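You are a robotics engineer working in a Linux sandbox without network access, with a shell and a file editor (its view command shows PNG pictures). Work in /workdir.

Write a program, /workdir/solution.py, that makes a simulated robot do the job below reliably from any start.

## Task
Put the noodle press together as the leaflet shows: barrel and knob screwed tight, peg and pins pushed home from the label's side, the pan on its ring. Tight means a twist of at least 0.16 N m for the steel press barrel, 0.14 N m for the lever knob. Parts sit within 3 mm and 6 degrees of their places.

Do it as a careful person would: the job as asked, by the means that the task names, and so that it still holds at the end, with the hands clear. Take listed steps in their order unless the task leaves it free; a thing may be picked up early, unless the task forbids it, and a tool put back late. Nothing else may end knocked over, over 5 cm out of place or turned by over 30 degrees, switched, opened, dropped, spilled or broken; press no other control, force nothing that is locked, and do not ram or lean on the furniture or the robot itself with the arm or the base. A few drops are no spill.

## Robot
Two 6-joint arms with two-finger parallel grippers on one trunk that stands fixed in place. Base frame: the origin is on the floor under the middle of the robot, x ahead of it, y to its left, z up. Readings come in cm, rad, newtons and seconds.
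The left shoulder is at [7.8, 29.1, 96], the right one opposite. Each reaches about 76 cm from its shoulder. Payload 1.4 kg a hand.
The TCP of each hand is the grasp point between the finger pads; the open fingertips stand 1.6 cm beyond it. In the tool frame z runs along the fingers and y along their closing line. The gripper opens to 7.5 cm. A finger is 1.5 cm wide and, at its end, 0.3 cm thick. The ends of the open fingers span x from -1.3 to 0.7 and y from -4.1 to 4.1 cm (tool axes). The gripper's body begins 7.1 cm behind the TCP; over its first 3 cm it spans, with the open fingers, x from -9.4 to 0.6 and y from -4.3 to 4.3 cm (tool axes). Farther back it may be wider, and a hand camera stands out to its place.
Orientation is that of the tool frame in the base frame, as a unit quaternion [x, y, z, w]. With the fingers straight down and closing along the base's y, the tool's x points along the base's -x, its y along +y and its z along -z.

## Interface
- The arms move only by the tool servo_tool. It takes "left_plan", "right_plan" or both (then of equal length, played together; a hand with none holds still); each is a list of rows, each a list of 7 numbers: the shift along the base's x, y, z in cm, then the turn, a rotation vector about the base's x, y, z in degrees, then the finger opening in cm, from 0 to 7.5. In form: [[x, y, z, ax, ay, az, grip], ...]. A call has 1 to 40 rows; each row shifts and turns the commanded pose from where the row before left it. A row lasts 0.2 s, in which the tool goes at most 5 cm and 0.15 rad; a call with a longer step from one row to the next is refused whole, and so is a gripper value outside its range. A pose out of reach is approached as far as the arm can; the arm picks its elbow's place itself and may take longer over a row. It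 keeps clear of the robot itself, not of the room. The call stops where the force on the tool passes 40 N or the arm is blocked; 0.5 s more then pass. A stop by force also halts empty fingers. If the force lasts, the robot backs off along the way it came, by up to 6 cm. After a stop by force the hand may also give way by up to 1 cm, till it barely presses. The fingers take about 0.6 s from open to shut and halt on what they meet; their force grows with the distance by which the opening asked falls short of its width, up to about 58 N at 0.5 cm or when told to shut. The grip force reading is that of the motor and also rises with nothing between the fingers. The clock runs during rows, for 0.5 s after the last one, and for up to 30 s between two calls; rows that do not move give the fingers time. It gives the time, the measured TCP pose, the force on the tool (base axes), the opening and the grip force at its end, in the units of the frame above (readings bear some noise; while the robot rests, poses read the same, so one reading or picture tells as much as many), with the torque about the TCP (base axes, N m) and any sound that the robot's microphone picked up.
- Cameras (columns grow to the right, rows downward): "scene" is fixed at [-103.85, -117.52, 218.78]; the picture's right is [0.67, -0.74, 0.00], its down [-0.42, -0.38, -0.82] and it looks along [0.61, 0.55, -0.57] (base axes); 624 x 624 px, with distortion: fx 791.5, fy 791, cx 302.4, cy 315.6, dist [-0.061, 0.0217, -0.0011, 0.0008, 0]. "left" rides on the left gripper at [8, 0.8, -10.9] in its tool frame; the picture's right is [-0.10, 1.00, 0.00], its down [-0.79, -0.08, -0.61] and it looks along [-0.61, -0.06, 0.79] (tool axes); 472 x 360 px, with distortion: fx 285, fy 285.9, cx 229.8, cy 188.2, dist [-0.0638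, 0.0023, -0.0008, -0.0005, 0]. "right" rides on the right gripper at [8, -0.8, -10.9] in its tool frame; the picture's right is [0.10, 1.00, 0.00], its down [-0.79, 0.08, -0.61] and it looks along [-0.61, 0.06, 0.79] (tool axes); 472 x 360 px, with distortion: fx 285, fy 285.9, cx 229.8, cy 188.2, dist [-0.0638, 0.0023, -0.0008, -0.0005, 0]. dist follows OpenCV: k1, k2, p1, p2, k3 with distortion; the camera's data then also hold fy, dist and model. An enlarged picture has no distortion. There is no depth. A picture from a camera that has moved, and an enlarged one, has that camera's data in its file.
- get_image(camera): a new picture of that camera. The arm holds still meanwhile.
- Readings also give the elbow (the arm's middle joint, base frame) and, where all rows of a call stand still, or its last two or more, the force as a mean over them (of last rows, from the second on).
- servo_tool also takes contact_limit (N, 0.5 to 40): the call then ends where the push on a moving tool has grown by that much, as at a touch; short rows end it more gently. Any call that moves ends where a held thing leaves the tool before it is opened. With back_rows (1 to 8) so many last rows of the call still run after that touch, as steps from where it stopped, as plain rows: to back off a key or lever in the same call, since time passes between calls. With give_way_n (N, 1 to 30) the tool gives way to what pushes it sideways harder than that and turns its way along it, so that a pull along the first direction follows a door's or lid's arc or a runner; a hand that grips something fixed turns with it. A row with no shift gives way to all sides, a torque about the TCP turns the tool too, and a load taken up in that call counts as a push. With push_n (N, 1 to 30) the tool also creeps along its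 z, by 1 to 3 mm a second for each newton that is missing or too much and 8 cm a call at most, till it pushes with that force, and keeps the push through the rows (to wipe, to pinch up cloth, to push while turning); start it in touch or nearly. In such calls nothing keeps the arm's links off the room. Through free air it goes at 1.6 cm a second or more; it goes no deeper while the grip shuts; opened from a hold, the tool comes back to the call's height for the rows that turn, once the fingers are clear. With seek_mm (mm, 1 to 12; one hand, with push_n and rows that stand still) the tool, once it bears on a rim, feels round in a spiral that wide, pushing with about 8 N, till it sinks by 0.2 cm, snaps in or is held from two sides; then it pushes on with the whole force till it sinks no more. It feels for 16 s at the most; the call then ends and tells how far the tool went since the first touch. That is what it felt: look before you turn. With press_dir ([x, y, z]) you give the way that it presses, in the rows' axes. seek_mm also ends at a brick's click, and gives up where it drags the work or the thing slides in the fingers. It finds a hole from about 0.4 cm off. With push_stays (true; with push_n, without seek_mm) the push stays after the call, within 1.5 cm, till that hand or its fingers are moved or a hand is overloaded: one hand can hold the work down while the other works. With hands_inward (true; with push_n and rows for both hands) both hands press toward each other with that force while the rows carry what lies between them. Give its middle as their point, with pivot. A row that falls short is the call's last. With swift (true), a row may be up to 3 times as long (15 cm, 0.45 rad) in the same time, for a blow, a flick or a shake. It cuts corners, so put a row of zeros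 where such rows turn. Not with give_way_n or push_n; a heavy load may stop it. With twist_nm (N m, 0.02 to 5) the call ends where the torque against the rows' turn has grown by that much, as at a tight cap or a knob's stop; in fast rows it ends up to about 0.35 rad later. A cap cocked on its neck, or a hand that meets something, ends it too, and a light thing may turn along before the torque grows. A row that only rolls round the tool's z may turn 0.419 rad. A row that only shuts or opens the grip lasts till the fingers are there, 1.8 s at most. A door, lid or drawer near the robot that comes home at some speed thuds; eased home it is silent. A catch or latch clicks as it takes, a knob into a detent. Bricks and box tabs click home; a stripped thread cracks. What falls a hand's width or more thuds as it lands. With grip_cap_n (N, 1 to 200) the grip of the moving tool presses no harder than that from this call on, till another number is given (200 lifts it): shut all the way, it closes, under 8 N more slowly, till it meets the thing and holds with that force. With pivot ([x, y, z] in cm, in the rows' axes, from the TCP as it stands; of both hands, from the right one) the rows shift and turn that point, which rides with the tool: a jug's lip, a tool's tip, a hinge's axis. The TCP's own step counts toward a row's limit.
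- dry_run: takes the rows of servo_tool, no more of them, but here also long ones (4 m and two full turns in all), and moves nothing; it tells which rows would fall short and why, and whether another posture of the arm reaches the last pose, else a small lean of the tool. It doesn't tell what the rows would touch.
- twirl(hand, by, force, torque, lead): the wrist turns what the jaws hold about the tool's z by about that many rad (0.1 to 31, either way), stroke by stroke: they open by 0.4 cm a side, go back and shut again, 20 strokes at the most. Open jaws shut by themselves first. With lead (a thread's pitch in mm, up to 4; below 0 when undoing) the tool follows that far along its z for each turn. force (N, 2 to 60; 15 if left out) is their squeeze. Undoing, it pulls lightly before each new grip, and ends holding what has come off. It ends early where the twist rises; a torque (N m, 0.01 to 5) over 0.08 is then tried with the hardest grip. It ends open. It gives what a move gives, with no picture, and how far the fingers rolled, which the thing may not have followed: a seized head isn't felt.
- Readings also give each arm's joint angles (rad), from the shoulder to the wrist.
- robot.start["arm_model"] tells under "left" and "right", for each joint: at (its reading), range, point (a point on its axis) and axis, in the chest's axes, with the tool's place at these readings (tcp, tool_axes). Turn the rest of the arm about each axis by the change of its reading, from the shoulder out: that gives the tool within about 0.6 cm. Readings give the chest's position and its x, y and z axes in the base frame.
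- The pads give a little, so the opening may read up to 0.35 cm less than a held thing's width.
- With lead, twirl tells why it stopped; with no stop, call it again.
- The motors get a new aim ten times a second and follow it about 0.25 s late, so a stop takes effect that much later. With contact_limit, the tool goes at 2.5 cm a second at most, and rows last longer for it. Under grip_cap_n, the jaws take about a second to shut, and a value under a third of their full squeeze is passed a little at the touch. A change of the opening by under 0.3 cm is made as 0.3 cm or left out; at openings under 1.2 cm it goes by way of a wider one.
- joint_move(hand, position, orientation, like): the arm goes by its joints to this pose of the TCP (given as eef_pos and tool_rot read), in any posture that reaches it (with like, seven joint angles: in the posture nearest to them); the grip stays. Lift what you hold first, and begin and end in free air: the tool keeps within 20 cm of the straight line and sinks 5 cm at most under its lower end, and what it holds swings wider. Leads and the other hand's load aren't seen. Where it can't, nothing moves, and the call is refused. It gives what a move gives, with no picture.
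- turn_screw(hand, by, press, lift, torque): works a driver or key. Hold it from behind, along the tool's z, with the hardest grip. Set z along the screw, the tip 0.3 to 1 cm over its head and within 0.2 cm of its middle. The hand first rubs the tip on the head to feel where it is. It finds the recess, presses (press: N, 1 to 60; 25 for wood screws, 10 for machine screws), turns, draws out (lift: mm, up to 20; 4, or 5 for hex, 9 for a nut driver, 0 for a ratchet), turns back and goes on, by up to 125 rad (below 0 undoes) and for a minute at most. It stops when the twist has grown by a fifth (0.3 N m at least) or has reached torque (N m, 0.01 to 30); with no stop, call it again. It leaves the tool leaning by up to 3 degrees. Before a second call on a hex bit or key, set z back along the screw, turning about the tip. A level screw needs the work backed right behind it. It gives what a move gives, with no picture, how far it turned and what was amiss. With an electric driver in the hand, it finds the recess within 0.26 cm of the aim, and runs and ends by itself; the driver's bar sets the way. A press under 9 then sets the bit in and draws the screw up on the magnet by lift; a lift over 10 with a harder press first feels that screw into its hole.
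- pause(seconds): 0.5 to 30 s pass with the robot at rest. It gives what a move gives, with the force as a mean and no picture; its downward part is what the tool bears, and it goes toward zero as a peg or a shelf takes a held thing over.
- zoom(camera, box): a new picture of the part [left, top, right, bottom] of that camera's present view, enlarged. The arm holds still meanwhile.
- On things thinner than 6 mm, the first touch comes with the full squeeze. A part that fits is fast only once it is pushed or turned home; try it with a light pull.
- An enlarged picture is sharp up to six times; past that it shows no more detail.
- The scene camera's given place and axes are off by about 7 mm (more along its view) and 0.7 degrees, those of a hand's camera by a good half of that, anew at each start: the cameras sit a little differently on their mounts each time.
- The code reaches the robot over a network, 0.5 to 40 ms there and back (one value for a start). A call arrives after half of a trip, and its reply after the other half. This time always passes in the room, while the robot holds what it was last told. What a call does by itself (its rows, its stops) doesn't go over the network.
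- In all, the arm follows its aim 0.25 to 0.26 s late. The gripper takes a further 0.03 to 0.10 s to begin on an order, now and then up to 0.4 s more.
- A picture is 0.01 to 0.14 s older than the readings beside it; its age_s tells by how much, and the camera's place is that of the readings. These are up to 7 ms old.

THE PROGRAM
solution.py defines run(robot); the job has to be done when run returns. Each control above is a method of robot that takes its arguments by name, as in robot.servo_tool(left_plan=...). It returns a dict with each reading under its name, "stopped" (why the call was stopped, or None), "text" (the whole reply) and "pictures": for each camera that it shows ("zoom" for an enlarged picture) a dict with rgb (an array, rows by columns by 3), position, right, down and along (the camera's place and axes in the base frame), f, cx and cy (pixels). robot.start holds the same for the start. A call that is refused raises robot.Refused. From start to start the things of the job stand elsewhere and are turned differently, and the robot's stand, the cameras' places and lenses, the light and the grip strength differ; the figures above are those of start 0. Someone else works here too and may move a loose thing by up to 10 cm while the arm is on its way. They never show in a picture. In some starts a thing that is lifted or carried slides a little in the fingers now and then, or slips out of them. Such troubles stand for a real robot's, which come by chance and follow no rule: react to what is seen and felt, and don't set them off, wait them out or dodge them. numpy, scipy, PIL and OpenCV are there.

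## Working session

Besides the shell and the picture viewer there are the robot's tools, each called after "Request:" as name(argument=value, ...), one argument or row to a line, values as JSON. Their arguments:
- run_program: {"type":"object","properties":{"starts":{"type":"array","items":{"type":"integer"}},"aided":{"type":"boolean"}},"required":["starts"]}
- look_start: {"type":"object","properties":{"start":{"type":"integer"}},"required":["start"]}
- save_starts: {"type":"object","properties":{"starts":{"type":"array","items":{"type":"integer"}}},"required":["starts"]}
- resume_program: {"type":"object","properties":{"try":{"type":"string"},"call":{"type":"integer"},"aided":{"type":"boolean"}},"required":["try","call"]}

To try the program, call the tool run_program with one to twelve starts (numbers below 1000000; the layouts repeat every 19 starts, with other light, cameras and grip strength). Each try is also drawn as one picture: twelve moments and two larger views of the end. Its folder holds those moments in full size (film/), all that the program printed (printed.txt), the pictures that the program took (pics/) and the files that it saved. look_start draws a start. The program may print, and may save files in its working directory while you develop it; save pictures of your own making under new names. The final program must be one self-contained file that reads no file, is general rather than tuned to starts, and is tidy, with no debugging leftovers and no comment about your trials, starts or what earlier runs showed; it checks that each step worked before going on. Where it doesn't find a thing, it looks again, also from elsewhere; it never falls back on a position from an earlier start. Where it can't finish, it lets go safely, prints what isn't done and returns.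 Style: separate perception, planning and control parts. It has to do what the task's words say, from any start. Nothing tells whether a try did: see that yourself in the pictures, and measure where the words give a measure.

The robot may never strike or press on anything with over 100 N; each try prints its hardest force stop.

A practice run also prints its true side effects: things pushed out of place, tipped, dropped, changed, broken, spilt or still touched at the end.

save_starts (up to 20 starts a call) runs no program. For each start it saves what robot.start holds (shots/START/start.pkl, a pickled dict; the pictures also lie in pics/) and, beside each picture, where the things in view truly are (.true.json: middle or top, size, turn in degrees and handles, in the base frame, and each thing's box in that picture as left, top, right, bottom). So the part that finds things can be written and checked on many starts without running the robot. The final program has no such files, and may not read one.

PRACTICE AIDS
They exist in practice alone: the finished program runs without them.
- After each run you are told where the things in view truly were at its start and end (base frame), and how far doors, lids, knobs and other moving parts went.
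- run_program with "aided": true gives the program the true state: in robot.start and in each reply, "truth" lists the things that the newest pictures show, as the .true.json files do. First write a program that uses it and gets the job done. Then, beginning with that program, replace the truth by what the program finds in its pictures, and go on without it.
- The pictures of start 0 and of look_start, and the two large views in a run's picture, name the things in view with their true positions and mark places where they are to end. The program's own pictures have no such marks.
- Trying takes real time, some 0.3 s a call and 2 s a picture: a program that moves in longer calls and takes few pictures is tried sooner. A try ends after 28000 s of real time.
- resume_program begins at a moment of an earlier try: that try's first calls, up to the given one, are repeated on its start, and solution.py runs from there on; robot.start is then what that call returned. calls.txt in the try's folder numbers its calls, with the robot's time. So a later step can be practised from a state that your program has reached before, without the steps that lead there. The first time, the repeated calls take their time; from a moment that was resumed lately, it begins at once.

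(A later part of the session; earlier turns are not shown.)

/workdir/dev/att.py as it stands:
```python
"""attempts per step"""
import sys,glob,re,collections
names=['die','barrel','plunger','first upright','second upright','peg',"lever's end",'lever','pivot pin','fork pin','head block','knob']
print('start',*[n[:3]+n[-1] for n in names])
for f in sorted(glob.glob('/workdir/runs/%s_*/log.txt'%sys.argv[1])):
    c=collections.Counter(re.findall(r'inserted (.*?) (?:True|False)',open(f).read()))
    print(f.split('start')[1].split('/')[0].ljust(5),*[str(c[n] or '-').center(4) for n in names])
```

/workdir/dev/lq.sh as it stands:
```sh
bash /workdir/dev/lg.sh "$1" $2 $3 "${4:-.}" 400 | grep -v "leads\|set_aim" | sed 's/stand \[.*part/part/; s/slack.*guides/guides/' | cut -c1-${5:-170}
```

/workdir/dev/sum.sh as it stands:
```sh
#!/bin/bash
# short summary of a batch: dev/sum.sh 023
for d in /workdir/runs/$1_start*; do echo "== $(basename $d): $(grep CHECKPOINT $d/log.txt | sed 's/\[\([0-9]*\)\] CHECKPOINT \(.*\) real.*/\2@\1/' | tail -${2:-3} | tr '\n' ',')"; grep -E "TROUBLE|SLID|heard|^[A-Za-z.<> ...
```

Request:
run_program(
  starts=[93,94,95,96,97,98,99,100,101,102,103,104],
)

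```text
start 93: the program ran to its end; ended at 1985 s after 1116 calls; force stops 0; side effects: none; picture: runs/046_start93/film.png
truly, at the start (base frame, cm): noodle press stand middle [51.9, 7.3, 83.9], turned -105.0 degrees; brass noodle die middle [29.3, 29.5, 75.2], turned -165.0 degrees; forked plunger middle [31.4, 36.9, 79.0], turned -175.0 degrees; press upright middle [28.5, -13.1, 82.5], turned 62.0 degrees; press upright middle [51.6, -31.0, 82.5], turned -9.0 degrees; head block middle [68.3, -23.8, 74.9], turned -154.0 degrees; press lever middle [32.8, 8.3, 75.3], turned -111.0 degrees; long wooden peg middle [27.2, -21.8, 74.6], turned -31.0 degrees; red-headed steel pin middle [65.7, -14.0, 74.6], turned -41.0 degrees; red-headed steel pin middle [58.7, -34.0, 74.6], turned 132.0 degrees; small noodle pan middle [61.9, 44.1, 76.0], turned 33.0 degrees; steel press barrel middle [38.5, 40.5, 76.5], turned 74.0 degrees; lever knob middle [38.1, -37.5, 75.7], turned 179.0 degrees; pin rest middle [34.5, -20.0, 75.0], turned -90.0 degrees; slotted block middle [52.0, -17.0, 75.3], turned -90.0 degrees
truly, at the end (base frame, cm): noodle press stand middle [41.3, 23.1, 83.9], turned -159.0 degrees; brass noodle die middle [37.5, 21.7, 85.9], turned -160.0 degrees; forked plunger middle [37.5, 21.7, 90.0], turned -159.0 degrees; press upright middle [50.7, 24.9, 91.0], turned -159.0 degrees; press upright middle [49.4, 28.2, 91.0], turned 21.0 degrees; head block middle [50.0, 26.5, 98.4], turned -159.0 degrees; press lever middle [38.1, 21.9, 93.8], turned -159.0 degrees; long wooden peg middle [49.9, 27.2, 84.0], turned -159.0 degrees; red-headed steel pin middle [37.6, 21.6, 93.8], turned -159.0 degrees; red-headed steel pin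 middle [49.8, 27.1, 93.8], turned -159.0 degrees; small noodle pan middle [36.2, 25.2, 77.6], turned -160.0 degrees; steel press barrel middle [37.5, 21.7, 89.0], turned -178.0 degrees; lever knob middle [26.5, 17.5, 95.8], turned -98.0 degrees; pin rest middle [34.5, -20.0, 75.0], turned -90.0 degrees
END 1116 12

start 94: the program ran to its end; ended at 1882 s after 1085 calls; force stops 0; side effects: none; picture: runs/046_start94/film.png
truly, at the start (base frame, cm): noodle press stand middle [51.6, 12.3, 83.9], turned -13.0 degrees; brass noodle die middle [39.3, 37.1, 75.2], turned 67.0 degrees; forked plunger middle [28.7, 44.2, 79.0], turned -57.0 degrees; press upright middle [41.8, -13.8, 82.5], turned -167.0 degrees; press upright middle [51.2, -15.3, 82.5], turned -159.0 degrees; head block middle [73.2, -9.9, 74.9], turned -104.0 degrees; press lever middle [30.5, 22.1, 75.3], turned -80.0 degrees; long wooden peg middle [27.3, -19.0, 74.6], turned 151.0 degrees; red-headed steel pin middle [60.4, -21.7, 74.6], turned 112.0 degrees; red-headed steel pin middle [36.4, -26.9, 74.6], turned 112.0 degrees; small noodle pan middle [54.9, 54.5, 76.0], turned -114.0 degrees; steel press barrel middle [35.7, 47.9, 76.5], turned 6.0 degrees; lever knob middle [28.4, -5.4, 75.7], turned -80.0 degrees; pin rest middle [34.5, -10.0, 75.0], turned -90.0 degrees; slotted block middle [52.0, -7.0, 75.3], turned -90.0 degrees
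truly, at the end (base frame, cm): noodle press stand middle [41.0, 23.2, 83.9], turned -159.0 degrees; brass noodle die middle [37.3, 21.7, 85.9], turned 81.0 degrees; forked plunger middle [37.3, 21.7, 90.0], turned -160.0 degrees; press upright middle [50.5, 24.9, 91.0], turned -159.0 degrees; press upright middle [49.2, 28.2, 91.0], turned -159.0 degrees; head block middle [49.9, 26.6, 98.4], turned -159.0 degrees; press lever middle [37.9, 22.0, 93.8], turned -160.0 degrees; long wooden peg middle [49.6, 27.2, 84.0], turned -159.0 degrees; red-headed steel pin middle [37.3, 21.7, 93.8], turned -160.0 degrees; red-headed steel pin middle [49.6, 27.2, 93.8], turned -158.0 degrees; small noodle pan middle [36.0, 25.2, 77.6], turned -159.0 degrees; steel press barrel middle [37.3, 21.7, 89.0], turned 72.0 degrees; lever knob middle [26.3, 17.7, 95.8], turned 139.0 degrees
END 1085 12

start 95: the program ran to its end; ended at 2793 s after 1676 calls; force stops 0; side effects: none; picture: runs/046_start95/film.png
truly, at the start (base frame, cm): noodle press stand middle [52.9, 15.2, 83.9], turned -87.0 degrees; brass noodle die middle [61.3, 42.9, 75.2], turned -36.0 degrees; forked plunger middle [52.4, 40.0, 79.0], turned 163.0 degrees; press upright middle [55.1, -18.6, 82.5], turned 0.0 degrees; press upright middle [36.4, 24.6, 82.5], turned -130.0 degrees; head block middle [34.7, 3.2, 74.9], turned -87.0 degrees; press lever middle [28.0, 31.1, 75.3], turned 93.0 degrees; long wooden peg middle [29.9, 10.4, 74.6], turned -104.0 degrees; red-headed steel pin middle [30.4, -24.8, 74.6], turned -137.0 degrees; red-headed steel pin middle [56.5, -25.8, 74.6], turned 82.0 degrees; small noodle pan middle [44.7, 57.0, 76.0], turned -162.0 degrees; steel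 press barrel middle [38.3, 40.7, 76.5], turned 119.0 degrees; lever knob middle [63.6, -7.6, 75.7], turned -87.0 degrees; pin rest middle [34.5, -10.0, 75.0], turned -90.0 degrees; slotted block middle [52.0, -7.0, 75.3], turned -90.0 degrees
truly, at the end (base frame, cm): noodle press stand middle [42.0, 23.1, 83.9], turned -157.0 degrees; brass noodle die middle [38.4, 21.5, 85.9], turned -157.0 degrees; forked plunger middle [38.4, 21.6, 90.1], turned -157.0 degrees; press upright middle [50.0, 28.5, 91.0], turned 23.0 degrees; press upright middle [51.5, 25.2, 91.0], turned -156.0 degrees; head block middle [50.7, 26.9, 98.4], turned 24.0 degrees; press lever middle [39.0, 21.9, 93.8], turned -157.0 degrees; red-headed steel pin middle [38.4, 21.5, 93.8], turned -157.0 degrees; red-headed steel pin middle [50.4, 27.6, 93.8], turned -156.0 degrees; small noodle pan middle [36.6, 24.9, 77.6], turned -155.0 degrees; steel press barrel middle [38.4, 21.5, 89.0], turned 155.0 degrees; lever knob middle [27.5, 17.0, 95.8], turned -180.0 degrees; pin rest middle [34.5, -10.0, 75.0], turned -90.0 degrees; slotted block middle [52.0, -7.0, 75.3], turned -90.0 degrees
Stuck('no view for the left camera')
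END 1676 12

start 96: the program ran to its end; ended at 1343 s after 784 calls; force stops 0; side effects: none; picture: runs/046_start96/film.png
truly, at the start (base frame, cm): noodle press stand middle [54.1, 26.9, 83.9], turned 94.0 degrees; brass noodle die middle [31.6, 51.6, 75.2], turned -62.0 degrees; forked plunger middle [60.4, 7.5, 79.0], turned 64.0 degrees; press upright middle [31.9, -4.3, 82.5], turned -28.0 degrees; press upright middle [65.6, -12.3, 82.5], turned -102.0 degrees; head block middle [67.7, 1.0, 74.9], turned -164.0 degrees; press lever middle [34.5, 22.0, 75.3], turned -109.0 degrees; long wooden peg middle [44.8, 1.9, 74.6], turned 5.0 degrees; red-headed steel pin middle [55.4, -13.0, 74.6], turned -114.0 degrees; red-headed steel pin middle [49.3, -20.5, 74.6], turned -123.0 degrees; small noodle pan middle [59.0, 62.0, 76.0], turned 5.0 degrees; steel press barrel middle [44.6, 49.3, 76.5], turned -71.0 degrees; lever knob middle [40.3, -18.2, 75.7], turned -148.0 degrees; pin rest middle [39.5, -5.0, 75.0], turned -90.0 degrees; slotted block middle [57.0, -2.0, 75.3], turned -90.0 degrees
truly, at the end (base frame, cm): noodle press stand middle [40.5, 22.2, 83.9], turned -153.0 degrees; brass noodle die middle [37.0, 20.4, 85.9], turned 147.0 degrees; forked plunger middle [37.0, 20.4, 90.0], turned 27.0 degrees; press upright middle [49.8, 25.0, 91.0], turned 27.0 degrees; press upright middle [48.1, 28.1, 91.0], turned -153.0 degrees; head block middle [67.7, 1.0, 74.9], turned -164.0 degrees; press lever middle [37.6, 20.7, 93.8], turned -153.0 degrees; long wooden peg middle [48.6, 27.2, 84.0], turned -153.0 degrees; red-headed steel pin middle [48.6, 27.1, 93.8], turned -154.0 degrees; red-headed steel pin middle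 [49.3, -20.5, 74.6], turned -123.0 degrees; small noodle pan middle [59.0, 62.0, 76.0], turned 5.0 degrees; steel press barrel middle [37.0, 20.4, 89.0], turned -59.0 degrees; lever knob middle [40.3, -18.2, 75.7], turned -148.0 degrees; pin rest middle [39.5, -5.0, 75.0], turned -90.0 degrees; slotted block middle [57.0, -2.0, 75.3], turned -90.0 degrees
Stuck('no free path for the left arm')
END 784 8

start 97: the program ran to its end; ended at 1965 s after 1140 calls; force stops 0; side effects: none; picture: runs/046_start97/film.png
truly, at the start (base frame, cm): noodle press stand middle [55.0, 10.3, 83.9], turned 77.0 degrees; brass noodle die middle [32.2, 25.0, 75.2], turned 68.0 degrees; forked plunger middle [30.9, 52.9, 79.0], turned 44.0 degrees; press upright middle [32.6, 5.9, 82.5], turned -73.0 degrees; press upright middle [46.2, -36.0, 82.5], turned 36.0 degrees; head block middle [61.0, -27.3, 74.9], turned -173.0 degrees; press lever middle [25.9, 15.4, 75.3], turned -88.0 degrees; long wooden peg middle [41.1, -16.1, 74.6], turned -170.0 degrees; red-headed steel pin middle [32.6, -17.0, 75.6], turned -72.0 degrees; red-headed steel pin middle [50.1, -24.4, 74.6], turned -1.0 degrees; small noodle pan middle [51.7, 45.6, 76.0], turned -160.0 degrees; steel press barrel middle [33.2, 42.6, 76.5], turned -13.0 degrees; lever knob middle [61.9, -13.1, 75.7], turned 88.0 degrees; pin rest middle [33.1, -16.8, 75.0], turned -72.0 degrees; slotted block middle [52.0, -12.0, 75.3], turned -90.0 degrees
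truly, at the end (base frame, cm): noodle press stand middle [41.0, 22.5, 83.9], turned -157.0 degrees; brass noodle die middle [37.3, 20.9, 85.9], turned 84.0 degrees; forked plunger middle [37.3, 20.9, 90.0], turned 23.0 degrees; press upright middle [50.4, 24.5, 91.0], turned 23.0 degrees; press upright middle [49.0, 27.8, 91.0], turned 23.0 degrees; head block middle [49.8, 26.2, 98.4], turned -157.0 degrees; press lever middle [38.0, 21.2, 93.8], turned -157.0 degrees; long wooden peg middle [49.5, 26.8, 84.0], turned -157.0 degrees; red-headed steel pin middle [37.4, 20.8, 93.8], turned -157.0 degrees; red-headed steel pin middle [49.5, 26.8, 93.8], turned -157.0 degrees; small noodle pan middle [35.9, 24.3, 77.6], turned -158.0 degrees; steel press barrel middle [37.3, 20.9, 89.0], turned 86.0 degrees; lever knob middle [26.5, 16.4, 95.8], turned 103.0 degrees
END 1140 12

start 98: the program ran to its end; ended at 1966 s after 1143 calls; force stops 0; side effects: none; picture: runs/046_start98/film.png
truly, at the start (base frame, cm): noodle press stand middle [55.5, 28.0, 83.9], turned -90.0 degrees; brass noodle die middle [36.5, 18.5, 75.2], turned -77.0 degrees; forked plunger middle [68.1, 19.8, 79.0], turned 118.0 degrees; press upright middle [69.3, 3.5, 82.5], turned -97.0 degrees; press upright middle [31.9, 8.1, 82.5], turned 28.0 degrees; head block middle [54.7, -10.1, 74.9], turned -9.0 degrees; press lever middle [43.8, 26.5, 75.3], turned -84.0 degrees; long wooden peg middle [46.8, -6.8, 74.6], turned 14.0 degrees; red-headed steel pin middle [39.0, 0.0, 75.6], turned -90.0 degrees; red-headed steel pin middle [32.6, -10.9, 74.6], turned -98.0 degrees; small noodle pan middle [48.6, 65.1, 76.0], turned 111.0 degrees; steel press barrel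 middle [38.1, 50.5, 76.5], turned 31.0 degrees; lever knob middle [40.3, -13.6, 75.7], turned -7.0 degrees; pin rest middle [39.5, 0.0, 75.0], turned -90.0 degrees; slotted block middle [57.0, 3.0, 75.3], turned -90.0 degrees
truly, at the end (base frame, cm): noodle press stand middle [41.0, 23.0, 83.9], turned -158.0 degrees; brass noodle die middle [37.3, 21.5, 85.9], turned -38.0 degrees; forked plunger middle [37.3, 21.5, 90.0], turned -158.0 degrees; press upright middle [49.1, 28.3, 91.0], turned -158.0 degrees; press upright middle [50.5, 25.0, 91.0], turned 22.0 degrees; head block middle [49.8, 26.7, 98.4], turned 23.0 degrees; press lever middle [37.9, 21.8, 93.8], turned -158.0 degrees; long wooden peg middle [49.6, 27.3, 84.0], turned -157.0 degrees; red-headed steel pin middle [37.4, 21.4, 93.8], turned -158.0 degrees; red-headed steel pin middle [49.5, 27.3, 93.8], turned -157.0 degrees; small noodle pan middle [35.9, 25.1, 77.6], turned -158.0 degrees; steel press barrel middle [37.3, 21.5, 89.0], turned -6.0 degrees; lever knob middle [26.4, 17.1, 95.8], turned -110.0 degrees; pin rest middle [39.5, 0.1, 75.0], turned -90.0 degrees; slotted block middle [57.0, 3.0, 75.3], turned -90.0 degrees
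Stuck('no view for the left camera')
END 1143 12

start 99: the program ran to its end; ended at 2039 s after 1124 calls; force stops 0; side effects: none; picture: runs/046_start99/film.png
truly, at the start (base frame, cm): noodle press stand middle [49.9, 6.5, 83.9], turned 117.0 degrees; brass noodle die middle [47.2, 28.9, 75.2], turned -36.0 degrees; forked plunger middle [25.8, 5.2, 79.0], turned -130.0 degrees; press upright middle [67.6, -25.1, 82.5], turned 175.0 degrees; head block middle [52.3, -33.3, 74.9], turned -176.0 degrees; press lever middle [32.6, 46.9, 75.3], turned 112.0 degrees; long wooden peg middle [35.9, -16.0, 75.6], turned -96.0 degrees; red-headed steel pin middle [34.8, -38.3, 74.6], turned -176.0 degrees; red-headed steel pin middle [43.8, -16.3, 74.6], turned -180.0 degrees; small noodle pan middle [56.5, 48.5, 76.0], turned -84.0 degrees; steel press barrel middle [63.4, 32.7, 76.5], turned 82.0 degrees; lever knob middle [70.3, -30.6, 75.7], turned 148.0 degrees; pin rest middle [34.5, -20.9, 75.0], turned -96.0 degrees
truly, at the end (base frame, cm): noodle press stand middle [41.0, 23.2, 83.9], turned -157.0 degrees; brass noodle die middle [37.3, 21.7, 85.9], turned -157.0 degrees; forked plunger middle [37.3, 21.7, 90.0], turned 23.0 degrees; press upright middle [50.4, 25.4, 91.0], turned 23.0 degrees; press upright middle [49.0, 28.6, 91.0], turned -156.0 degrees; head block middle [49.7, 27.0, 98.4], turned -157.0 degrees; press lever middle [38.0, 22.0, 93.8], turned -157.0 degrees; long wooden peg middle [49.4, 27.7, 84.0], turned -156.0 degrees; red-headed steel pin middle [37.4, 21.6, 93.8], turned -157.0 degrees; red-headed steel pin middle [49.5, 27.6, 93.8], turned -156.0 degrees; small noodle pan middle [36.0, 25.0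, 77.6], turned -157.0 degrees; steel press barrel middle [37.3, 21.7, 89.0], turned 106.0 degrees; lever knob middle [26.6, 17.1, 95.8], turned -174.0 degrees; pin rest middle [34.5, -20.9, 75.0], turned -96.0 degrees
END 1124 12

start 100: the program ran to its end; ended at 1848 s after 1003 calls; force stops 0; side effects: none; picture: runs/046_start100/film.png
truly, at the start (base frame, cm): noodle press stand middle [58.1, 21.0, 83.9], turned 87.0 degrees; brass noodle die middle [32.1, 48.2, 75.2], turned 176.0 degrees; forked plunger middle [68.6, 52.8, 79.0], turned -170.0 degrees; press upright middle [48.6, 2.2, 82.5], turned 148.0 degrees; press upright middle [44.9, 10.2, 82.5], turned -44.0 degrees; head block middle [75.1, -16.1, 74.9], turned -87.0 degrees; press lever middle [36.7, 17.8, 75.3], turned -97.0 degrees; long wooden peg middle [29.6, -6.4, 74.6], turned 47.0 degrees; red-headed steel pin middle [46.3, -18.7, 74.6], turned 14.0 degrees; red-headed steel pin middle [53.6, -29.9, 74.6], turned -36.0 degrees; small noodle pan middle [49.4, 53.7, 76.0], turned -57.0 degrees; steel press barrel middle [32.6, 55.8, 76.5], turned 177.0 degrees; lever knob middle [38.5, -29.4, 75.7], turned -91.0 degrees; pin rest middle [39.5, -10.0, 75.0], turned -90.0 degrees; slotted block middle [57.0, -7.0, 75.3], turned -90.0 degrees
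truly, at the end (base frame, cm): noodle press stand middle [41.2, 22.1, 83.9], turned -156.0 degrees; brass noodle die middle [37.5, 20.5, 85.9], turned -156.0 degrees; forked plunger middle [37.5, 20.5, 90.0], turned -156.0 degrees; press upright middle [50.6, 24.4, 91.0], turned -156.0 degrees; press upright middle [49.1, 27.7, 91.0], turned 25.0 degrees; head block middle [49.9, 26.1, 98.4], turned -156.0 degrees; press lever middle [38.2, 20.8, 93.8], turned -156.0 degrees; long wooden peg middle [49.6, 26.7, 84.0], turned -156.0 degrees; red-headed steel pin middle [49.6, 26.7, 93.8], turned -155.0 degrees; red-headed steel pin middle [37.6, 20.4, 93.8], turned -156.0 degrees; small noodle pan middle [36.0, 23.8, 77.6], turned -155.0 degrees; steel press barrel middle [37.5, 20.5, 89.0], turned -173.0 degrees; lever knob middle [26.9, 15.7, 95.8], turned 97.0 degrees
END 1003 12

start 101: the program ran to its end; ended at 2222 s after 1264 calls; force stops 0; side effects: none; picture: runs/046_start101/film.png
truly, at the start (base frame, cm): noodle press stand middle [52.0, 23.8, 83.9], turned -94.0 degrees; brass noodle die middle [28.7, 19.8, 75.2], turned 119.0 degrees; forked plunger middle [36.1, 65.8, 79.0], turned -17.0 degrees; press upright middle [29.2, -4.5, 82.5], turned 93.0 degrees; press upright middle [49.9, -11.5, 82.5], turned -154.0 degrees; head block middle [74.6, -9.6, 74.9], turned -159.0 degrees; press lever middle [37.8, 44.0, 75.3], turned 91.0 degrees; long wooden peg middle [32.8, -21.0, 74.6], turned 119.0 degrees; red-headed steel pin middle [36.2, 21.8, 74.6], turned 150.0 degrees; small noodle pan middle [64.8, 61.7, 76.0], turned -74.0 degrees; steel press barrel middle [31.5, 57.5, 76.5], turned -113.0 degrees; lever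 knob middle [36.6, -28.8, 75.7], turned 76.0 degrees; pin rest middle [34.5, -5.0, 75.0], turned -90.0 degrees; slotted block middle [52.0, -2.0, 75.3], turned -90.0 degrees
truly, at the end (base frame, cm): noodle press stand middle [42.0, 23.5, 83.9], turned -156.0 degrees; brass noodle die middle [38.3, 21.9, 85.9], turned 83.0 degrees; forked plunger middle [38.3, 21.9, 90.0], turned 24.0 degrees; press upright middle [51.4, 25.7, 91.0], turned -156.0 degrees; press upright middle [49.9, 29.0, 91.0], turned -156.0 degrees; head block middle [50.7, 27.3, 98.4], turned -156.0 degrees; press lever middle [39.0, 22.1, 93.8], turned -156.0 degrees; long wooden peg middle [50.4, 28.0, 84.0], turned -156.0 degrees; red-headed steel pin middle [50.4, 28.0, 93.8], turned -156.0 degrees; small noodle pan middle [36.8, 25.2, 77.6], turned -156.0 degrees; steel press barrel middle [38.3, 21.9, 89.0], turned 12.0 degrees; lever knob middle [27.6, 17.1, 95.8], turned -64.0 degrees; pin rest middle [37.7, -3.6, 75.0], turned -95.0 degrees; slotted block middle [52.0, -2.0, 75.3], turned -90.0 degrees; noodle press leaflet middle [74.3, 18.9, 87.3], turned -87.0 degrees
Stuck('no view for the left camera')
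END 1264 12

start 102: the program ran to its end; ended at 2162 s after 1197 calls; force stops 1, the hardest at 51 N; side effects: none; picture: runs/046_start102/film.png
truly, at the start (base frame, cm): noodle press stand middle [54.3, 26.0, 83.9], turned -91.0 degrees; brass noodle die middle [48.4, 45.5, 75.2], turned -9.0 degrees; forked plunger middle [38.1, 58.0, 79.0], turned 164.0 degrees; press upright middle [67.1, -22.0, 82.5], turned 57.0 degrees; press upright middle [29.6, -11.0, 82.5], turned 147.0 degrees; head block middle [73.2, -7.9, 74.9], turned -122.0 degrees; press lever middle [34.8, 23.2, 75.3], turned -128.0 degrees; long wooden peg middle [34.6, 6.2, 75.6], turned -76.0 degrees; red-headed steel pin middle [40.8, -24.2, 74.6], turned -149.0 degrees; red-headed steel pin middle [25.4, 5.2, 74.6], turned 16.0 degrees; small noodle pan middle [71.0, 60.3, 76.0], turned 163.0 degrees; steel press barrel middle [39.7, 42.1, 76.5], turned 150.0 degrees; lever knob middle [40.4, -16.3, 75.7], turned -119.0 degrees; pin rest middle [34.9, 1.1, 75.0], turned -76.0 degrees; slotted block middle [52.0, -2.0, 75.3], turned -90.0 degrees
truly, at the end (base frame, cm): noodle press stand middle [41.5, 23.2, 83.9], turned -156.0 degrees; brass noodle die middle [37.9, 21.6, 85.9], turned -36.0 degrees; forked plunger middle [37.9, 21.6, 90.0], turned -156.0 degrees; press upright middle [49.5, 28.7, 91.0], turned 24.0 degrees; press upright middle [50.9, 25.4, 91.0], turned -156.0 degrees; head block middle [50.2, 27.0, 98.4], turned -157.0 degrees; press lever middle [38.5, 21.9, 93.8], turned -156.0 degrees; long wooden peg middle [49.9, 27.7, 84.0], turned -156.0 degrees; red-headed steel pin middle [37.9, 21.5, 93.8], turned -156.0 degrees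; red-headed steel pin middle [49.8, 27.8, 93.8], turned -156.0 degrees; small noodle pan middle [36.3, 25.0, 77.6], turned -156.0 degrees; steel press barrel middle [37.9, 21.6, 89.0], turned -126.0 degrees; lever knob middle [27.1, 16.9, 95.8], turned -69.0 degrees
END 1197 12

start 103: the program ran to its end; ended at 3499 s after 1937 calls; force stops 0; side effects: none; picture: runs/046_start103/film.png
truly, at the start (base frame, cm): noodle press stand middle [53.6, 27.6, 83.9], turned -64.0 degrees; brass noodle die middle [55.8, 51.9, 75.2], turned 43.0 degrees; forked plunger middle [30.3, 50.0, 79.0], turned 106.0 degrees; press upright middle [56.8, -14.8, 82.5], turned -55.0 degrees; press upright middle [39.6, -3.2, 82.5], turned -72.0 degrees; head block middle [70.3, -6.4, 74.9], turned -94.0 degrees; press lever middle [31.9, 32.7, 75.3], turned -111.0 degrees; long wooden peg middle [27.1, 11.2, 74.6], turned 22.0 degrees; red-headed steel pin middle [37.4, -11.4, 74.6], turned 77.0 degrees; red-headed steel pin middle [45.4, -12.7, 74.6], turned 23.0 degrees; small noodle pan middle [64.1, 70.0, 76.0], turned 15.0 degrees; steel press barrel middle [35.1, 60.7, 76.5], turned -120.0 degrees; lever knob middle [37.0, -18.4, 75.7], turned 77.0 degrees; pin rest middle [34.5, 0.0, 75.0], turned -90.0 degrees; slotted block middle [45.7, 0.6, 75.3], turned -70.0 degrees
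truly, at the end (base frame, cm): noodle press stand middle [41.7, 23.1, 83.9], turned -156.0 degrees; brass noodle die middle [38.0, 21.4, 85.9], turned 24.0 degrees; forked plunger middle [38.0, 21.4, 90.2], turned 24.0 degrees; press upright middle [49.6, 28.6, 91.0], turned 24.0 degrees; press upright middle [51.1, 25.3, 91.0], turned 24.0 degrees; head block middle [50.3, 26.9, 98.4], turned -156.0 degrees; press lever middle [38.7, 21.7, 93.9], turned -156.0 degrees; long wooden peg middle [50.1, 27.6, 84.0], turned -156.0 degrees; red-headed steel pin middle [38.1, 21.3, 93.9], turned -156.0 degrees; red-headed steel pin middle [50.1, 27.6, 93.8], turned -158.0 degrees; small noodle pan middle [36.4, 24.7, 77.6], turned -157.0 degrees; steel press barrel middle [38.0, 21.4, 89.0], turned 60.0 degrees; lever knob middle [27.3, 16.8, 96.0], turned 121.0 degrees
END 1937 12

start 104: the program ran to its end; ended at 1913 s after 1098 calls; force stops 0; side effects: none; picture: runs/046_start104/film.png
truly, at the start (base frame, cm): noodle press stand middle [54.4, 28.2, 83.9], turned -91.0 degrees; brass noodle die middle [58.7, 52.4, 75.2], turned -169.0 degrees; forked plunger middle [41.3, 37.8, 79.0], turned -4.0 degrees; press upright middle [69.9, 16.9, 82.5], turned 119.0 degrees; press upright middle [68.6, 23.1, 82.5], turned -12.0 degrees; head block middle [53.1, -12.0, 74.9], turned 174.0 degrees; press lever middle [36.4, 55.6, 75.3], turned 81.0 degrees; long wooden peg middle [46.5, -14.6, 74.6], turned -12.0 degrees; red-headed steel pin middle [33.7, -14.1, 74.6], turned 108.0 degrees; red-headed steel pin middle [33.7, -5.1, 74.6], turned -165.0 degrees; small noodle pan middle [54.1, 71.3, 76.0], turned -75.0 degrees; steel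 press barrel middle [66.9, 55.2, 76.5], turned 18.0 degrees; lever knob middle [34.3, 20.0, 75.7], turned 87.0 degrees; pin rest middle [39.5, 0.0, 75.0], turned -90.0 degrees; slotted block middle [57.0, 3.0, 75.3], turned -90.0 degrees
truly, at the end (base frame, cm): noodle press stand middle [41.2, 23.0, 83.9], turned -157.0 degrees; brass noodle die middle [37.6, 21.4, 85.9], turned 142.0 degrees; forked plunger middle [37.6, 21.4, 90.0], turned 22.0 degrees; press upright middle [49.3, 28.4, 91.0], turned 24.0 degrees; press upright middle [50.7, 25.1, 91.0], turned 23.0 degrees; head block middle [50.0, 26.8, 98.4], turned -157.0 degrees; press lever middle [38.2, 21.7, 93.8], turned -157.0 degrees; long wooden peg middle [49.7, 27.4, 84.0], turned -157.0 degrees; red-headed steel pin middle [49.7, 27.5, 93.8], turned -157.0 degrees; red-headed steel pin middle [37.6, 21.3, 93.8], turned -157.0 degrees; small noodle pan middle [36.1, 24.9, 77.6], turned -157.0 degrees; steel press barrel middle [37.6, 21.4, 89.0], turned -78.0 degrees; lever knob middle [26.8, 16.8, 95.8], turned 133.0 degrees; pin rest middle [39.5, 0.0, 75.0], turned -90.0 degrees; slotted block middle [57.0, 3.0, 75.3], turned -90.0 degrees
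Stuck('no view for the left camera')
END 1098 12
```

```bash
cd /workdir; bash dev/sum.sh 046 1 14 130; python3 dev/att.py 046
```

```text
== 046_start100: pan@997,
[737] SLID head 0.85 0.75 [-0.11  0.04  0.28  0.    0.1   0.  ] down [ 0.76 -0.    0.65]
== 046_start101: pan@1263,
[289] TROUBLE the fingers walk off
[387] SLID upright 0.75 3.58 [ 0.75  0.07  3.44 -0.    0.03 -0.02] down [ 0.5  -0.01  0.87]
[523] TROUBLE the rest is not where it was
[831] SLID pin 0.72 0.77 [-0.4   0.06  0.43 -0.01  0.05 -0.01] down [ 0.1  -0.    0.99]
[990] TROUBLE the knob is not where it was
[1231] SLID pan 0.68 0.81 [-0.06  0.05 -0.05 -0.01  0.07  0.  ] down [0.63 0.01 0.77]
<run_path>.Stuck: no view for the left camera
== 046_start102: pan@1191,
[80] TROUBLE stopped in row 1 (left hand): the force on the tool passed its limit at 51 N (the readings are from after the stop); 
[132] SLID lever 0.83 0.95 [ 0.    0.02  0.05  0.01 -0.05  0.01] down [-0.33  0.    0.94]
[426] SLID upright 0.76 0.79 [-0.16  0.05  0.05 -0.01  0.05  0.01] down [0.75 0.04 0.66]
[609] TROUBLE no view for the left camera
[1101] TROUBLE the pan has moved
[1112] SLID pan 0.75 1.39 [ 0.21 -0.17 -0.05  0.04 -0.02 -0.06] down [ 0.83 -0.01  0.56]
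[1130] TROUBLE stopped in row 8 (left hand): the held thing left the tool; the commanded pose is now the measured one
[1171] SLID pan 0.75 1.08 [-0.04  0.03  0.15  0.   -0.07 -0.01] down [-0.51 -0.01  0.86]
== 046_start103: pan@1930,
[79] SLID lever 0.8 0.81 [ 0.24  0.02  0.28  0.   -0.03  0.  ] down [ 0.5  -0.    0.87]
[166] TROUBLE the stand is not where it was
[232] !! ['heard: thud'] stopped in row 11 (left hand): the held thing left the tool; the commanded pose is now the measured one
[232] TROUBLE stopped in row 11 (left hand): the held thing left the tool; the commanded pose is now the measured one
[262] TROUBLE the barrel is not where it was
[375] TROUBLE the barrel is not where it was
[405] TROUBLE the barrel is not where it was
[436] TROUBLE the barrel is not where it was
[568] TROUBLE can't find the barrel
[698] TROUBLE can't find the barrel
[840] TROUBLE can't find the barrel
[905] TROUBLE stopped in row 6 (right hand): the held thing left the tool; the commanded pose is now the measured one
[1332] SLID lever 0.59 1.2 [ 0.06  0.03  0.46 -0.01 -0.04  0.01] down [ 0.49 -0.01  0.87]
[1566] TROUBLE stopped in row 6 (right hand): the held thing left the tool; the commanded pose is now the measured one
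== 046_start104: pan@1096,
[102] SLID upright 0.81 0.71 [ 0.22  0.03 -0.02  0.01  0.04  0.  ] down [ 0.75 -0.    0.66]
[158] TROUBLE the stand is not where it was
[478] SLID peg 0.87 0.85 [-0.41  0.    0.33 -0.    0.08 -0.  ] down [0.73 0.   0.68]
[1059] SLID pan 0.61 0.9 [ 0.25  0.06 -0.34  0.    0.06  0.  ] down [0.65 0.01 0.76]
<run_path>.Stuck: no view for the left camera
== 046_start93: pan@1110,
[81] SLID lever 0.82 0.86 [ 0.24  0.08  0.73  0.   -0.01  0.  ] down [ 0.17 -0.    0.99]
[162] SLID die 0.61 1.08 [ 0.41  0.03  0.81 -0.01  0.06 -0.01] down [ 0.65 -0.    0.76]
[1062] SLID pan 0.7 0.92 [-0.37  0.14  0.16 -0.04 -0.01  0.  ] down [0.34 0.01 0.94]
== 046_start94: pan@1079,
== 046_start95: pan@1674,
[96] SLID upright 0.77 1.07 [ 0.36  0.03 -0.14 -0.    0.05 -0.  ] down [ 0.64 -0.    0.76]
[115] SLID peg 0.8 0.82 [-0.47 -0.01  0.23  0.    0.05 -0.01] down [-0.22  0.    0.98]
[165] TROUBLE out of the left arm's reach
[441] SLID upright 0.52 1.05 [ 0.06  0.01 -0.16 -0.    0.05  0.  ] down [0.5  0.03 0.87]
[622] TROUBLE the lever is off its seat
[765] SLID pin 0.45 0.96 [-0.35 -0.07  0.57  0.   -0.05  0.  ] down [0.   0.88 0.48]
[848] SLID pin 0.49 0.77 [-0.31 -0.04  0.58  0.   -0.02  0.  ] down [0.01 0.87 0.49]
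[968] SLID pin 0.69 1.3 [-0.64 -0.04  0.55 -0.    0.08  0.01] down [-0.43 -0.01  0.9 ]
[1065] TROUBLE the pivot pin is off its seat
[1125] SLID head 0.47 0.75 [ 0.05 -0.02 -0.35 -0.03  0.08 -0.03] down [-0.33 -0.02  0.94]
[1162] TROUBLE the knob is not where it was
[1234] TROUBLE the knob is not where it was
[1272] TROUBLE the knob is not where it was
[1310] TROUBLE the knob is not where it was
== 046_start96: pivot pin@768,
[79] TROUBLE stopped in row 6 (left hand): the held thing left the tool; the commanded pose is now the measured one
[132] SLID lever 0.82 0.75 [-0.06  0.01  0.03  0.01 -0.04  0.  ] down [0.01 0.   1.  ]
[666] TROUBLE the pin has moved
[772] TROUBLE the pin has moved
[773] TROUBLE no free path for the left arm
[774] TROUBLE no free path for the left arm
[775] TROUBLE no free path for the left arm
[776] TROUBLE no free path for the left arm
[777] TROUBLE no free path for the left arm
[778] TROUBLE no free path for the left arm
[779] TROUBLE no free path for the left arm
[780] TROUBLE no free path for the left arm
[781] TROUBLE no free path for the left arm
<run_path>.Stuck: no free path for the left arm
== 046_start97: pan@1134,
[150] TROUBLE out of the left arm's reach
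== 046_start98: pan@1141,
[652] TROUBLE the pin has moved
<run_path>.Stuck: no view for the left camera
== 046_start99: pan@1117,
[665] SLID pin 0.83 0.93 [-0.5  -0.05  0.65  0.01 -0.06  0.  ] down [ 0.53 -0.17  0.83]
start diee barl plur firt sect pegg levd levr pivn forn heak knob
100    1    1    1    1    1    1    1    1    1    1    1    1  
101    1    1    1    1    2    3    1    1    1    1    1    1  
102    1    1    1    1    1    3    2    1    1    1    1    1  
103    1    1    1    1    1    2    1    1    1    1    1    1  
104    1    1    1    1    1    1    1    1    1    1    1    1  
93     1    1    1    2    1    1    1    1    1    1    1    1  
94     1    1    1    1    1    1    1    1    1    1    1    1  
95     1    1    1    1    1    1    1    2    9    1    1    1  
96     1    1    2    1    1    1    1    1    1    -    -    -  
97     1    1    1    1    2    1    1    1    1    1    1    1  
98     1    1    1    1    1    3    1    1    1    1    1    1  
99     1    1    1    1    1    1    1    1    1    1    1    1  
```

```bash
cd /workdir && bash dev/lq.sh 046_start96 755 790 | cut -c1-200 | tail -32; grep -A22 "Traceback" runs/046_start96/log.txt | grep -v "\^\|~" | head -30; sed -n 1,232p src/e_plan.py
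```

```text
[760] measure [(0.7, 246), (0.7, 912), (0.91, 14)] part [-.03 . . -. .02 .] guides [-.03 .11 .01]
[760] inserted pivot pin True True short by -.01
[768] measure [(0.74, 208), (0.78, 888), (0.87, 143)] part [.02 .08 .05 -. -. -.01] guides [-. .07 .]
[768] inspect pivot pin .87 [.02 .08 .05] [-.06 -. -.52]
[768] CHECKPOINT pivot pin real 1556 s
[768] relay pin left [49.92 48.56 -2.54] 5.38 .0
[772] refind pin .78 49 [.35 -.32 -.08 .]
[772] TROUBLE the pin has moved
[773] relay pin right [50.62 9.27 -1.45] 6.02 .0
[773] TROUBLE no free path for the left arm
[774] relay pin right [47.71 8.89 -1.25] 5.64 .0
[774] TROUBLE no free path for the left arm
[775] relay pin right [47.86 8.55 -1.04] 5.86 .0
[775] TROUBLE no free path for the left arm
[776] relay pin right [50.97 9.88 -.94] 6.12 .0
[776] TROUBLE no free path for the left arm
[777] relay pin right [52.2 10.4 -1.25] 6.89 .0
[777] TROUBLE no free path for the left arm
[778] relay pin right [51.1 9.73 -.83] 6.63 .0
[778] TROUBLE no free path for the left arm
[779] relay pin right [53.88 8.52 -1.03] 6.54 .0
[779] TROUBLE no free path for the left arm
[780] relay pin right [46.85 -5.49 -2.49] 7.58 .0
[780] TROUBLE no free path for the left arm
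[781] relay pin right [47.67 -11.02 -1.83] 6.5 .0
[781] TROUBLE no free path for the left arm
[781] Traceback (most recent call last):
[781] TROUBLE no free path for the left arm
[782] TROUBLE no free path for the left arm
[783] TROUBLE no free path for the left arm
[781] Traceback (most recent call last):
  File "solution.py", line 3176, in run
    for i in todo(job): job.persist(job.install,SEQUENCE[i]); job.at=i+1; checkpoint(job,label(i))
  File "solution.py", line 3038, in persist
    return action(*arguments)
  File "solution.py", line 3014, in install
    arm = arm if arm and arm.held else self.fetch(step)
  File "solution.py", line 2581, in fetch
    self.relay(bodies[self.planner.random.integers(len(bodies))], place_of(self.room.stand.pose())[None])
  File "solution.py", line 2511, in relay
    self.pick(transfer)
  File "solution.py", line 2426, in pick
    self.grip(transfer)
  File "solution.py", line 2410, in grip
    self.begin_way(arm, bench_ways(body.pose() @ transfer.grasp)[:3])
  File "solution.py", line 2279, in begin_way
    self.park(other)


# ======================================================================================
# Planning 1: clearance and paths
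# ======================================================================================

TRUNK = (Shape().box(-12, 17, -46, 46, 76, 86, edges=False).box(-8, 5, -6, 6, 60, 150, edges=False)
         .box(0, 12.5, 24, 36, 85, 97, edges=False).box(0, 12.5, -36, -24, 85, 97, edges=False)
         .box(-9, 12, -13, 13, 142, 162, edges=False))
FINE, FREE = 0.1, 2.0
ROOM = 0.07


class Stuck(Exception):
    """A step that did not work out."""


class Halted(Stuck):
    """A move that the robot ended early."""


class Space:
    """The clearance of one arm, and of what it carries, from everything else."""

    def __init__(self, arm, solids, other, width, load=None):
        self.hand, self.calibration, self.other, self.width = arm.hand, arm.calibration, other, width
        self.solids = [(shape, inv(pose), apply(pose, shape.middle), pad) for shape, pose, pad in solids]
        self.riding = hand_balls(width)
        self.riding[-len(HAND_BALLS):, 3] += 0.4
        self.outer = len(self.riding) - 2
        if load is not None:
            self.riding = np.vstack([self.riding, np.c_[load, np.zeros(len(load))]])

    def joints(self, tools):
        return self.calibration.inverse(tools)

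    def room(self, q):
        return joint_room(q - self.calibration.offsets.value)

    def gaps(self, q, bench=True):
        """The least gap for each set of joint angles; gaps over 4 cm count as 4."""
        flat = np.reshape(q, (-1, 6))
        gaps = [self._gaps(flat[i:i + 400], bench) for i in range(0, len(flat), 400)]
        return np.concatenate(gaps + [np.zeros(0)]).reshape(np.shape(q)[:-1])

    def _gaps(self, q, bench):
        centres, radii = self.calibration.balls(q, self.riding)
        riders = len(self.riding)
        own = norm(centres[:, self.outer:riders, None] - centres[:, None, riders + 3:]) - radii[riders + 3:]
        least = np.minimum((own - radii[self.outer:riders, None]).min((1, 2)) + 1.0, 4.0)
        centres, radii = centres[:, :-3], radii[:-3] + 0.8 * (np.arange(len(radii) - 3) >= riders)
        gaps = centres[..., 2] - radii - BENCH if bench else np.full(centres.shape[:2], 4.0)
        squares = (centres ** 2).sum(-1)
        for shape, back, middle, pad in self.solids:
            near = squares - 2 * centres @ middle + middle @ middle < (shape.radius + radii + pad + 4) ** 2
            if near.any():
                found = shape.distance(apply(back, centres[near])) - radii[np.nonzero(near)[1]] - pad
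                gaps[near] = np.minimum(gaps[near], found)
        if self.other is not None:
            balls, sizes = self.other
            apart = np.sqrt(np.maximum(squares[..., None] - 2 * centres @ balls.T + (balls ** 2).sum(1), 0))
            gaps = np.minimum(gaps, (apart - sizes).min(-1) - radii - 0.6)
        return np.minimum(gaps.min(1), least)


def straight(a, b, step=0.035):
    return np.linspace(a, b, 2 + int(np.abs(b - a).max() / step))


def find_path(space, start, goal, margin=FREE, tries=500):
    """Corner points of a free path in joint space: two trees grow till they meet."""
    ends = np.array([start, goal])
    end_gaps, end_room = space.gaps(ends) - 0.15, np.minimum(space.room(ends), 0.03) - 1e-6

    def free_part(a, b):
        q = straight(a, b)
        away = np.abs(q[:, None] - ends).max(-1)
        need = np.minimum((end_gaps + 7 * np.maximum(away - 0.04, 0)).min(1), margin)
        bad = (space.gaps(q) < need) | (space.room(q) < end_room.min())
        return q[:bad.argmax()] if bad.any() else q

    def is_free(a, b):
        return len(free_part(a, b)) == len(straight(a, b))

    if not end_gaps[1] > -0.5:
        raise Stuck("no room for the %s arm" % space.hand)
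    if is_free(start, goal):
        return [start, goal]
    random = np.random.default_rng(1)
    trees = [[[start]], [[goal]]]
    for tree, end in zip(trees, ends):
        tool = space.calibration.forward(end)
        for way in (Z, -tool[:3, 2], (Z - tool[:3, 2]) / 2):
            branch = [end]
            for q in space.joints(np.array([moved(tool, d * way) for d in (3, 6, 10, 14, 18)])):
                if np.isnan(q).any() or not is_free(branch[-1], q):
                    break
                branch = branch + [q]
                tree.append(branch)
    for i in range(tries):
        near, far = (tree[random.integers(len(tree))][-1] for tree in trees[::1 - 2 * (i % 2)])
        target = near + random.uniform(-0.2, 0.6) * (far - near)
        target = target + (0, -0.2, -0.1, 0.1, 0, 0) + random.normal(size=6) * (0.08 + 0.08 * (i // 2 % 7))
        target = np.clip(target, JOINT_LOW + 0.15, JOINT_HIGH - 0.15)
        for tree in trees[::1 - 2 * (i % 2)]:
            branch = min(tree, key=lambda b: norm(b[-1] - target))
            part = free_part(branch[-1], target)
            if len(part) < 3:
                break
            target = part[-1]
            tree.append(branch + [target])
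        if norm(trees[0][-1][-1] - trees[1][-1][-1]) < 1e-9:
            path = trees[0][-1] + trees[1][-1][-2::-1]
            for _ in range(2):
                dense = [start] + [q for a, b in zip(path, path[1:]) for q in np.linspace(a, b, 4)[1:]]
                path, at = [start], 0
                while at < len(dense) - 1:
                    at = next((k for k in range(len(dense) - 1, at + 1, -1) if is_free(dense[at], dense[k])), at + 1)
                    path.append(dense[at])
            return path
    raise Stuck("no free path for the %s arm" % space.hand)


def backed(tools, distance):
    return moved(tools, -distance * tools[..., :3, 2])


def bench_gaps(tools, width):
    """How far the hand stays above the bench."""
    balls = hand_balls(2.0)
    lowest = ((balls[:, :3] @ tools[..., 2, :3, None])[..., 0] - balls[:, 3]).min(-1)
    return tools[..., 2, 3] + lowest - np.abs(tools[..., 2, 1]) * (width - 2.0) / 2 - BENCH


def way_costs(space, ways, leeway=0.0):
    """Costs of ways (n x k tool poses); infinite where one is out of reach or not clear.

    The first and the last pose need not be met closely, so they may lie nearer to the joints' ends."""
    q = space.joints(ways)
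    room = (space.room(q) + np.r_[0.06, np.zeros(q.shape[1] - 2), 0.06]).min(1) + min(0.15 * leeway, 0.04)
    good = (room > ROOM) & (np.abs(np.diff(np.nan_to_num(q), axis=1)).max((1, 2), initial=0) < 0.9)
    good &= bench_gaps(ways, space.width).min(1) + leeway > FINE
    costs = np.full(len(ways), np.inf)
    gaps = space.gaps(q[good], False).min(1, initial=4.0) + leeway
    costs[good] = np.where(gaps > FINE, 0.5 / (np.maximum(gaps, 0) + 0.4) + 0.15 / np.minimum(room[good], 0.4), np.inf)
    return costs


# ======================================================================================
# Planning 2: grasps, and the ways of the parts into the press (in the stand's frame)
# ======================================================================================

def around(count):
    return [np.array([np.cos(a), np.sin(a), 0.0]) for a in np.arange(count) * np.pi / count]


# Holds: the point between the pads, the closing line, the width there, how far the fingers
# may reach below that point, and a cost.
HOLDS = {
    "stand": [((-9.5, 0, 17.0), Y, 1.8, 9.0, 0.0), ((-9.72, 0, 17.0), X, 3.55, 9.0, 2.0)],
    "die": [((0, 0, z), u, 4.8, dip, cost) for u in around(6)[1::2] for z, dip, cost in ((1.4, 0.4, 0.5), (0.9, 0.6, 0.0))],
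    "barrel": [((0, 0, 3.5), u, 4.58, 9.0, 0.0) for u in around(12)],
    "plunger": [((0, 0, 9.0), Y, 3.5, 9.0, 0.0)] + [((0, 0, z), u, 3.5, 9.0, 0.5) for u in around(8) for z in (4.0, 6.0)],
    "upright": [((0, 0, 16.0), Y, 1.6, 0.9, 0.3), ((0, 0, 14.0), Y, 1.6, 9.0, 0.0), ((0, 0, 10.0), Y, 1.6, 9.0, 0.2),
                ((0, 0, 13.6), X, 4.0, 9.0, 0.3), ((0, 0, 10.0), X, 4.0, 9.0, 0.5)],
    "lever": [((x, 0, 1.4), Y, 1.8, 1.0, cost) for x, cost in ((-1.2, 0.0), (-3.3, 0.2), (-5.0, 0.7), (4.0, 1.0))],
    "head": [((0, 0, 1.0), X, 4.2, 0.7, 0.0)] + [((0, y, 1.0), X, 4.2, 0.7, 0.6) for y in (-2.0, 2.0)],
    "knob": [((0, 0, 2.3), u, 3.2, 9.0, 0.0) for u in around(12)],
    "pan": [((0, y, 3.1), X, 1.6, 1.0, cost) for y, cost in ((-7.0, 0.0), (-8.5, 0.3), (-10.0, 0.8))],
    "pin": [((0, y, 0), X, 1.6, 0.55, cost) for y, cost in ((-1.1, 0.0), (-1.6, 0.2))],
    "peg": [((0, y, 0), X, 1.6, 0.55, cost) for y, cost in ((-1.1, 0.0), (-1.6, 0.2))],
}

# Holds that only serve to move a part on the bench.
MAKESHIFTS = {
    "die": ([((0, 0, 0.85), u, 5.45, 9.0, 2.0) for u in around(6)[::2]]
            + [(1.9 * side * u + 1.25 * Z, Z, 2.5, 9.0, 2.0) for u in around(6) for side in (1, -1)]),
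    "barrel": [((0, 0, 2.5), u, 4.58, 9.0, 2.0) for u in around(12)],
    "plunger": [((0, 0, 1.5), u, 3.5, 9.0, 2.0) for u in around(8)],
    "upright": [((0, 0, z), u, width, 9.0, 2.0) for z in (3.0, 6.5) for u, width in ((X, 4.0), (Y, 1.6))],
    "lever": [((x, 0, 1.3), Z, 2.6, 9.0, 2.0 + abs(x) / 5) for x in (1.5, -1.5, -4.5, -7.5)],
    "head": [((0, 0, 1.45), Y, 1.7, 0.45, 2.0)] + [((x, y, 0.9), Z, 1.8, 9.0, 2.0) for x, y in oblong(-1.2, 1.2, -3.1, 3.1)],
    "pin": [((0, 3.5, 0), X, 0.8, 9.0, 5.0)],
    "peg": [((0, 3.5, 0), X, 0.8, 9.0, 5.0)],
    "pan": ([(4.95 * side * u + 3.2 * Z, u, 0.6, 9.0, 3.0) for u in around(12) for side in (1, -1)]
            + [((0, y, 3.07), unit(1.2 * X + side * Z), 1.85, 9.0, 3.0) for y in (-7.5, -9.5, -11.5) for side in (1, -1)]),
}
PRESS_POINTS = {"lever": [(10.0, 0, 1.65), (-12.5, 0, 2.6)], "head": [(0, 1.8, 1.0), (0, -1.8, 1.0)]}


def halfway_poses(kind, pose):
    """The ways to put an upset part down that leave it no worse off, the most upright first."""
    like = SYMMETRY[kind][::len(SYMMETRY[kind]) // 8 + 1]
    poses = [p @ turned for p in rest_poses(kind)[1:] for turned in like if pose[2, 2] < p[2, 2] + 0.1]
    return sorted(poses, key=lambda p: -p[2, 2])


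class Grasps:
    """All grasps of a kind of part: tool poses in its frame, widths and costs.

    Bold grasps are more finely spaced, and on narrow holds the hand may lean sideways."""

    def __init__(self, kind, down, bold):
        found, bottom = [], (np.vstack(SHAPES[kind].hulls) @ down).max()
        for (point, closing, width, dip, cost), tilt, side in itertools.product(
                HOLDS[kind] + MAKESHIFTS.get(kind, []), np.arange(-180, 180, 10 / 3 if bold else 10) * DEG, (1, -1)):
            z = turn(closing, tilt)[:3, :3] @ (Y if closing[2] else -Z)
            axes = np.array([np.cross(side * closing, z), side * closing, z]).T
            low = down @ axes
            if low[2] > -0.1 and abs(low[1]) < (0.7 if 0 < abs(closing[2]) < 1 else 0.2):
                middle, corner = np.array([0, 0, 0.4]), np.array([0.8 * np.clip(3 * low[0], -1, 1), 0, 1.6])
                excess = 0.8 * abs(low[0]) + 1.2 * low[2] - min(dip, bottom - down @ point - 0.25)
                contact = middle + (corner - middle) * max(excess, 0) / max((corner - middle) @ low, 0.1)
                pose = frame(axes, -axes @ contact)
                balls = hand_balls(width)[-len(HAND_BALLS) if width < 1 else 0:]
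                centres = apply(shift(*point) @ pose, balls[:, :3] - np.reshape((0, 1.5, 3), (3, 1, 1)) * Z)
                if (SHAPES[kind].distance(centres) - balls[:, 3]).min() > -0.2:
                    for lean in (0, -10, 10, -20, 20)[:1 + 2 * bold * ((1 < width < 2) + (kind in DRIVEN))]:
                        leaning = shift(*point) @ turn(unit(np.cross(closing, down)), lean * DEG) @ pose
                        found.append((leaning, width, cost + 0.5 * (1 - low[2]) + 0.1 * abs(lean)))
        self.poses, self.widths, self.costs = (np.array([grasp[i] for grasp in found]) for i in range(3))
        self.poses = self.poses.reshape(-1, 4, 4)


def opening(width):
    return min(width + 2.2, 7.5)


SYMMETRY = {"die": turns(Z, 6), "barrel": turns(Z, 24), "knob": turns(Z, 24), "plunger": turns(Z, 2),
            "upright": turns(Z, 2), "head": turns(Z, 2), "pin": turns(Y, 12), "peg": turns(Y, 12),
            "lever": turns(Z, 1), "pan": turns(Z, 1)}
```

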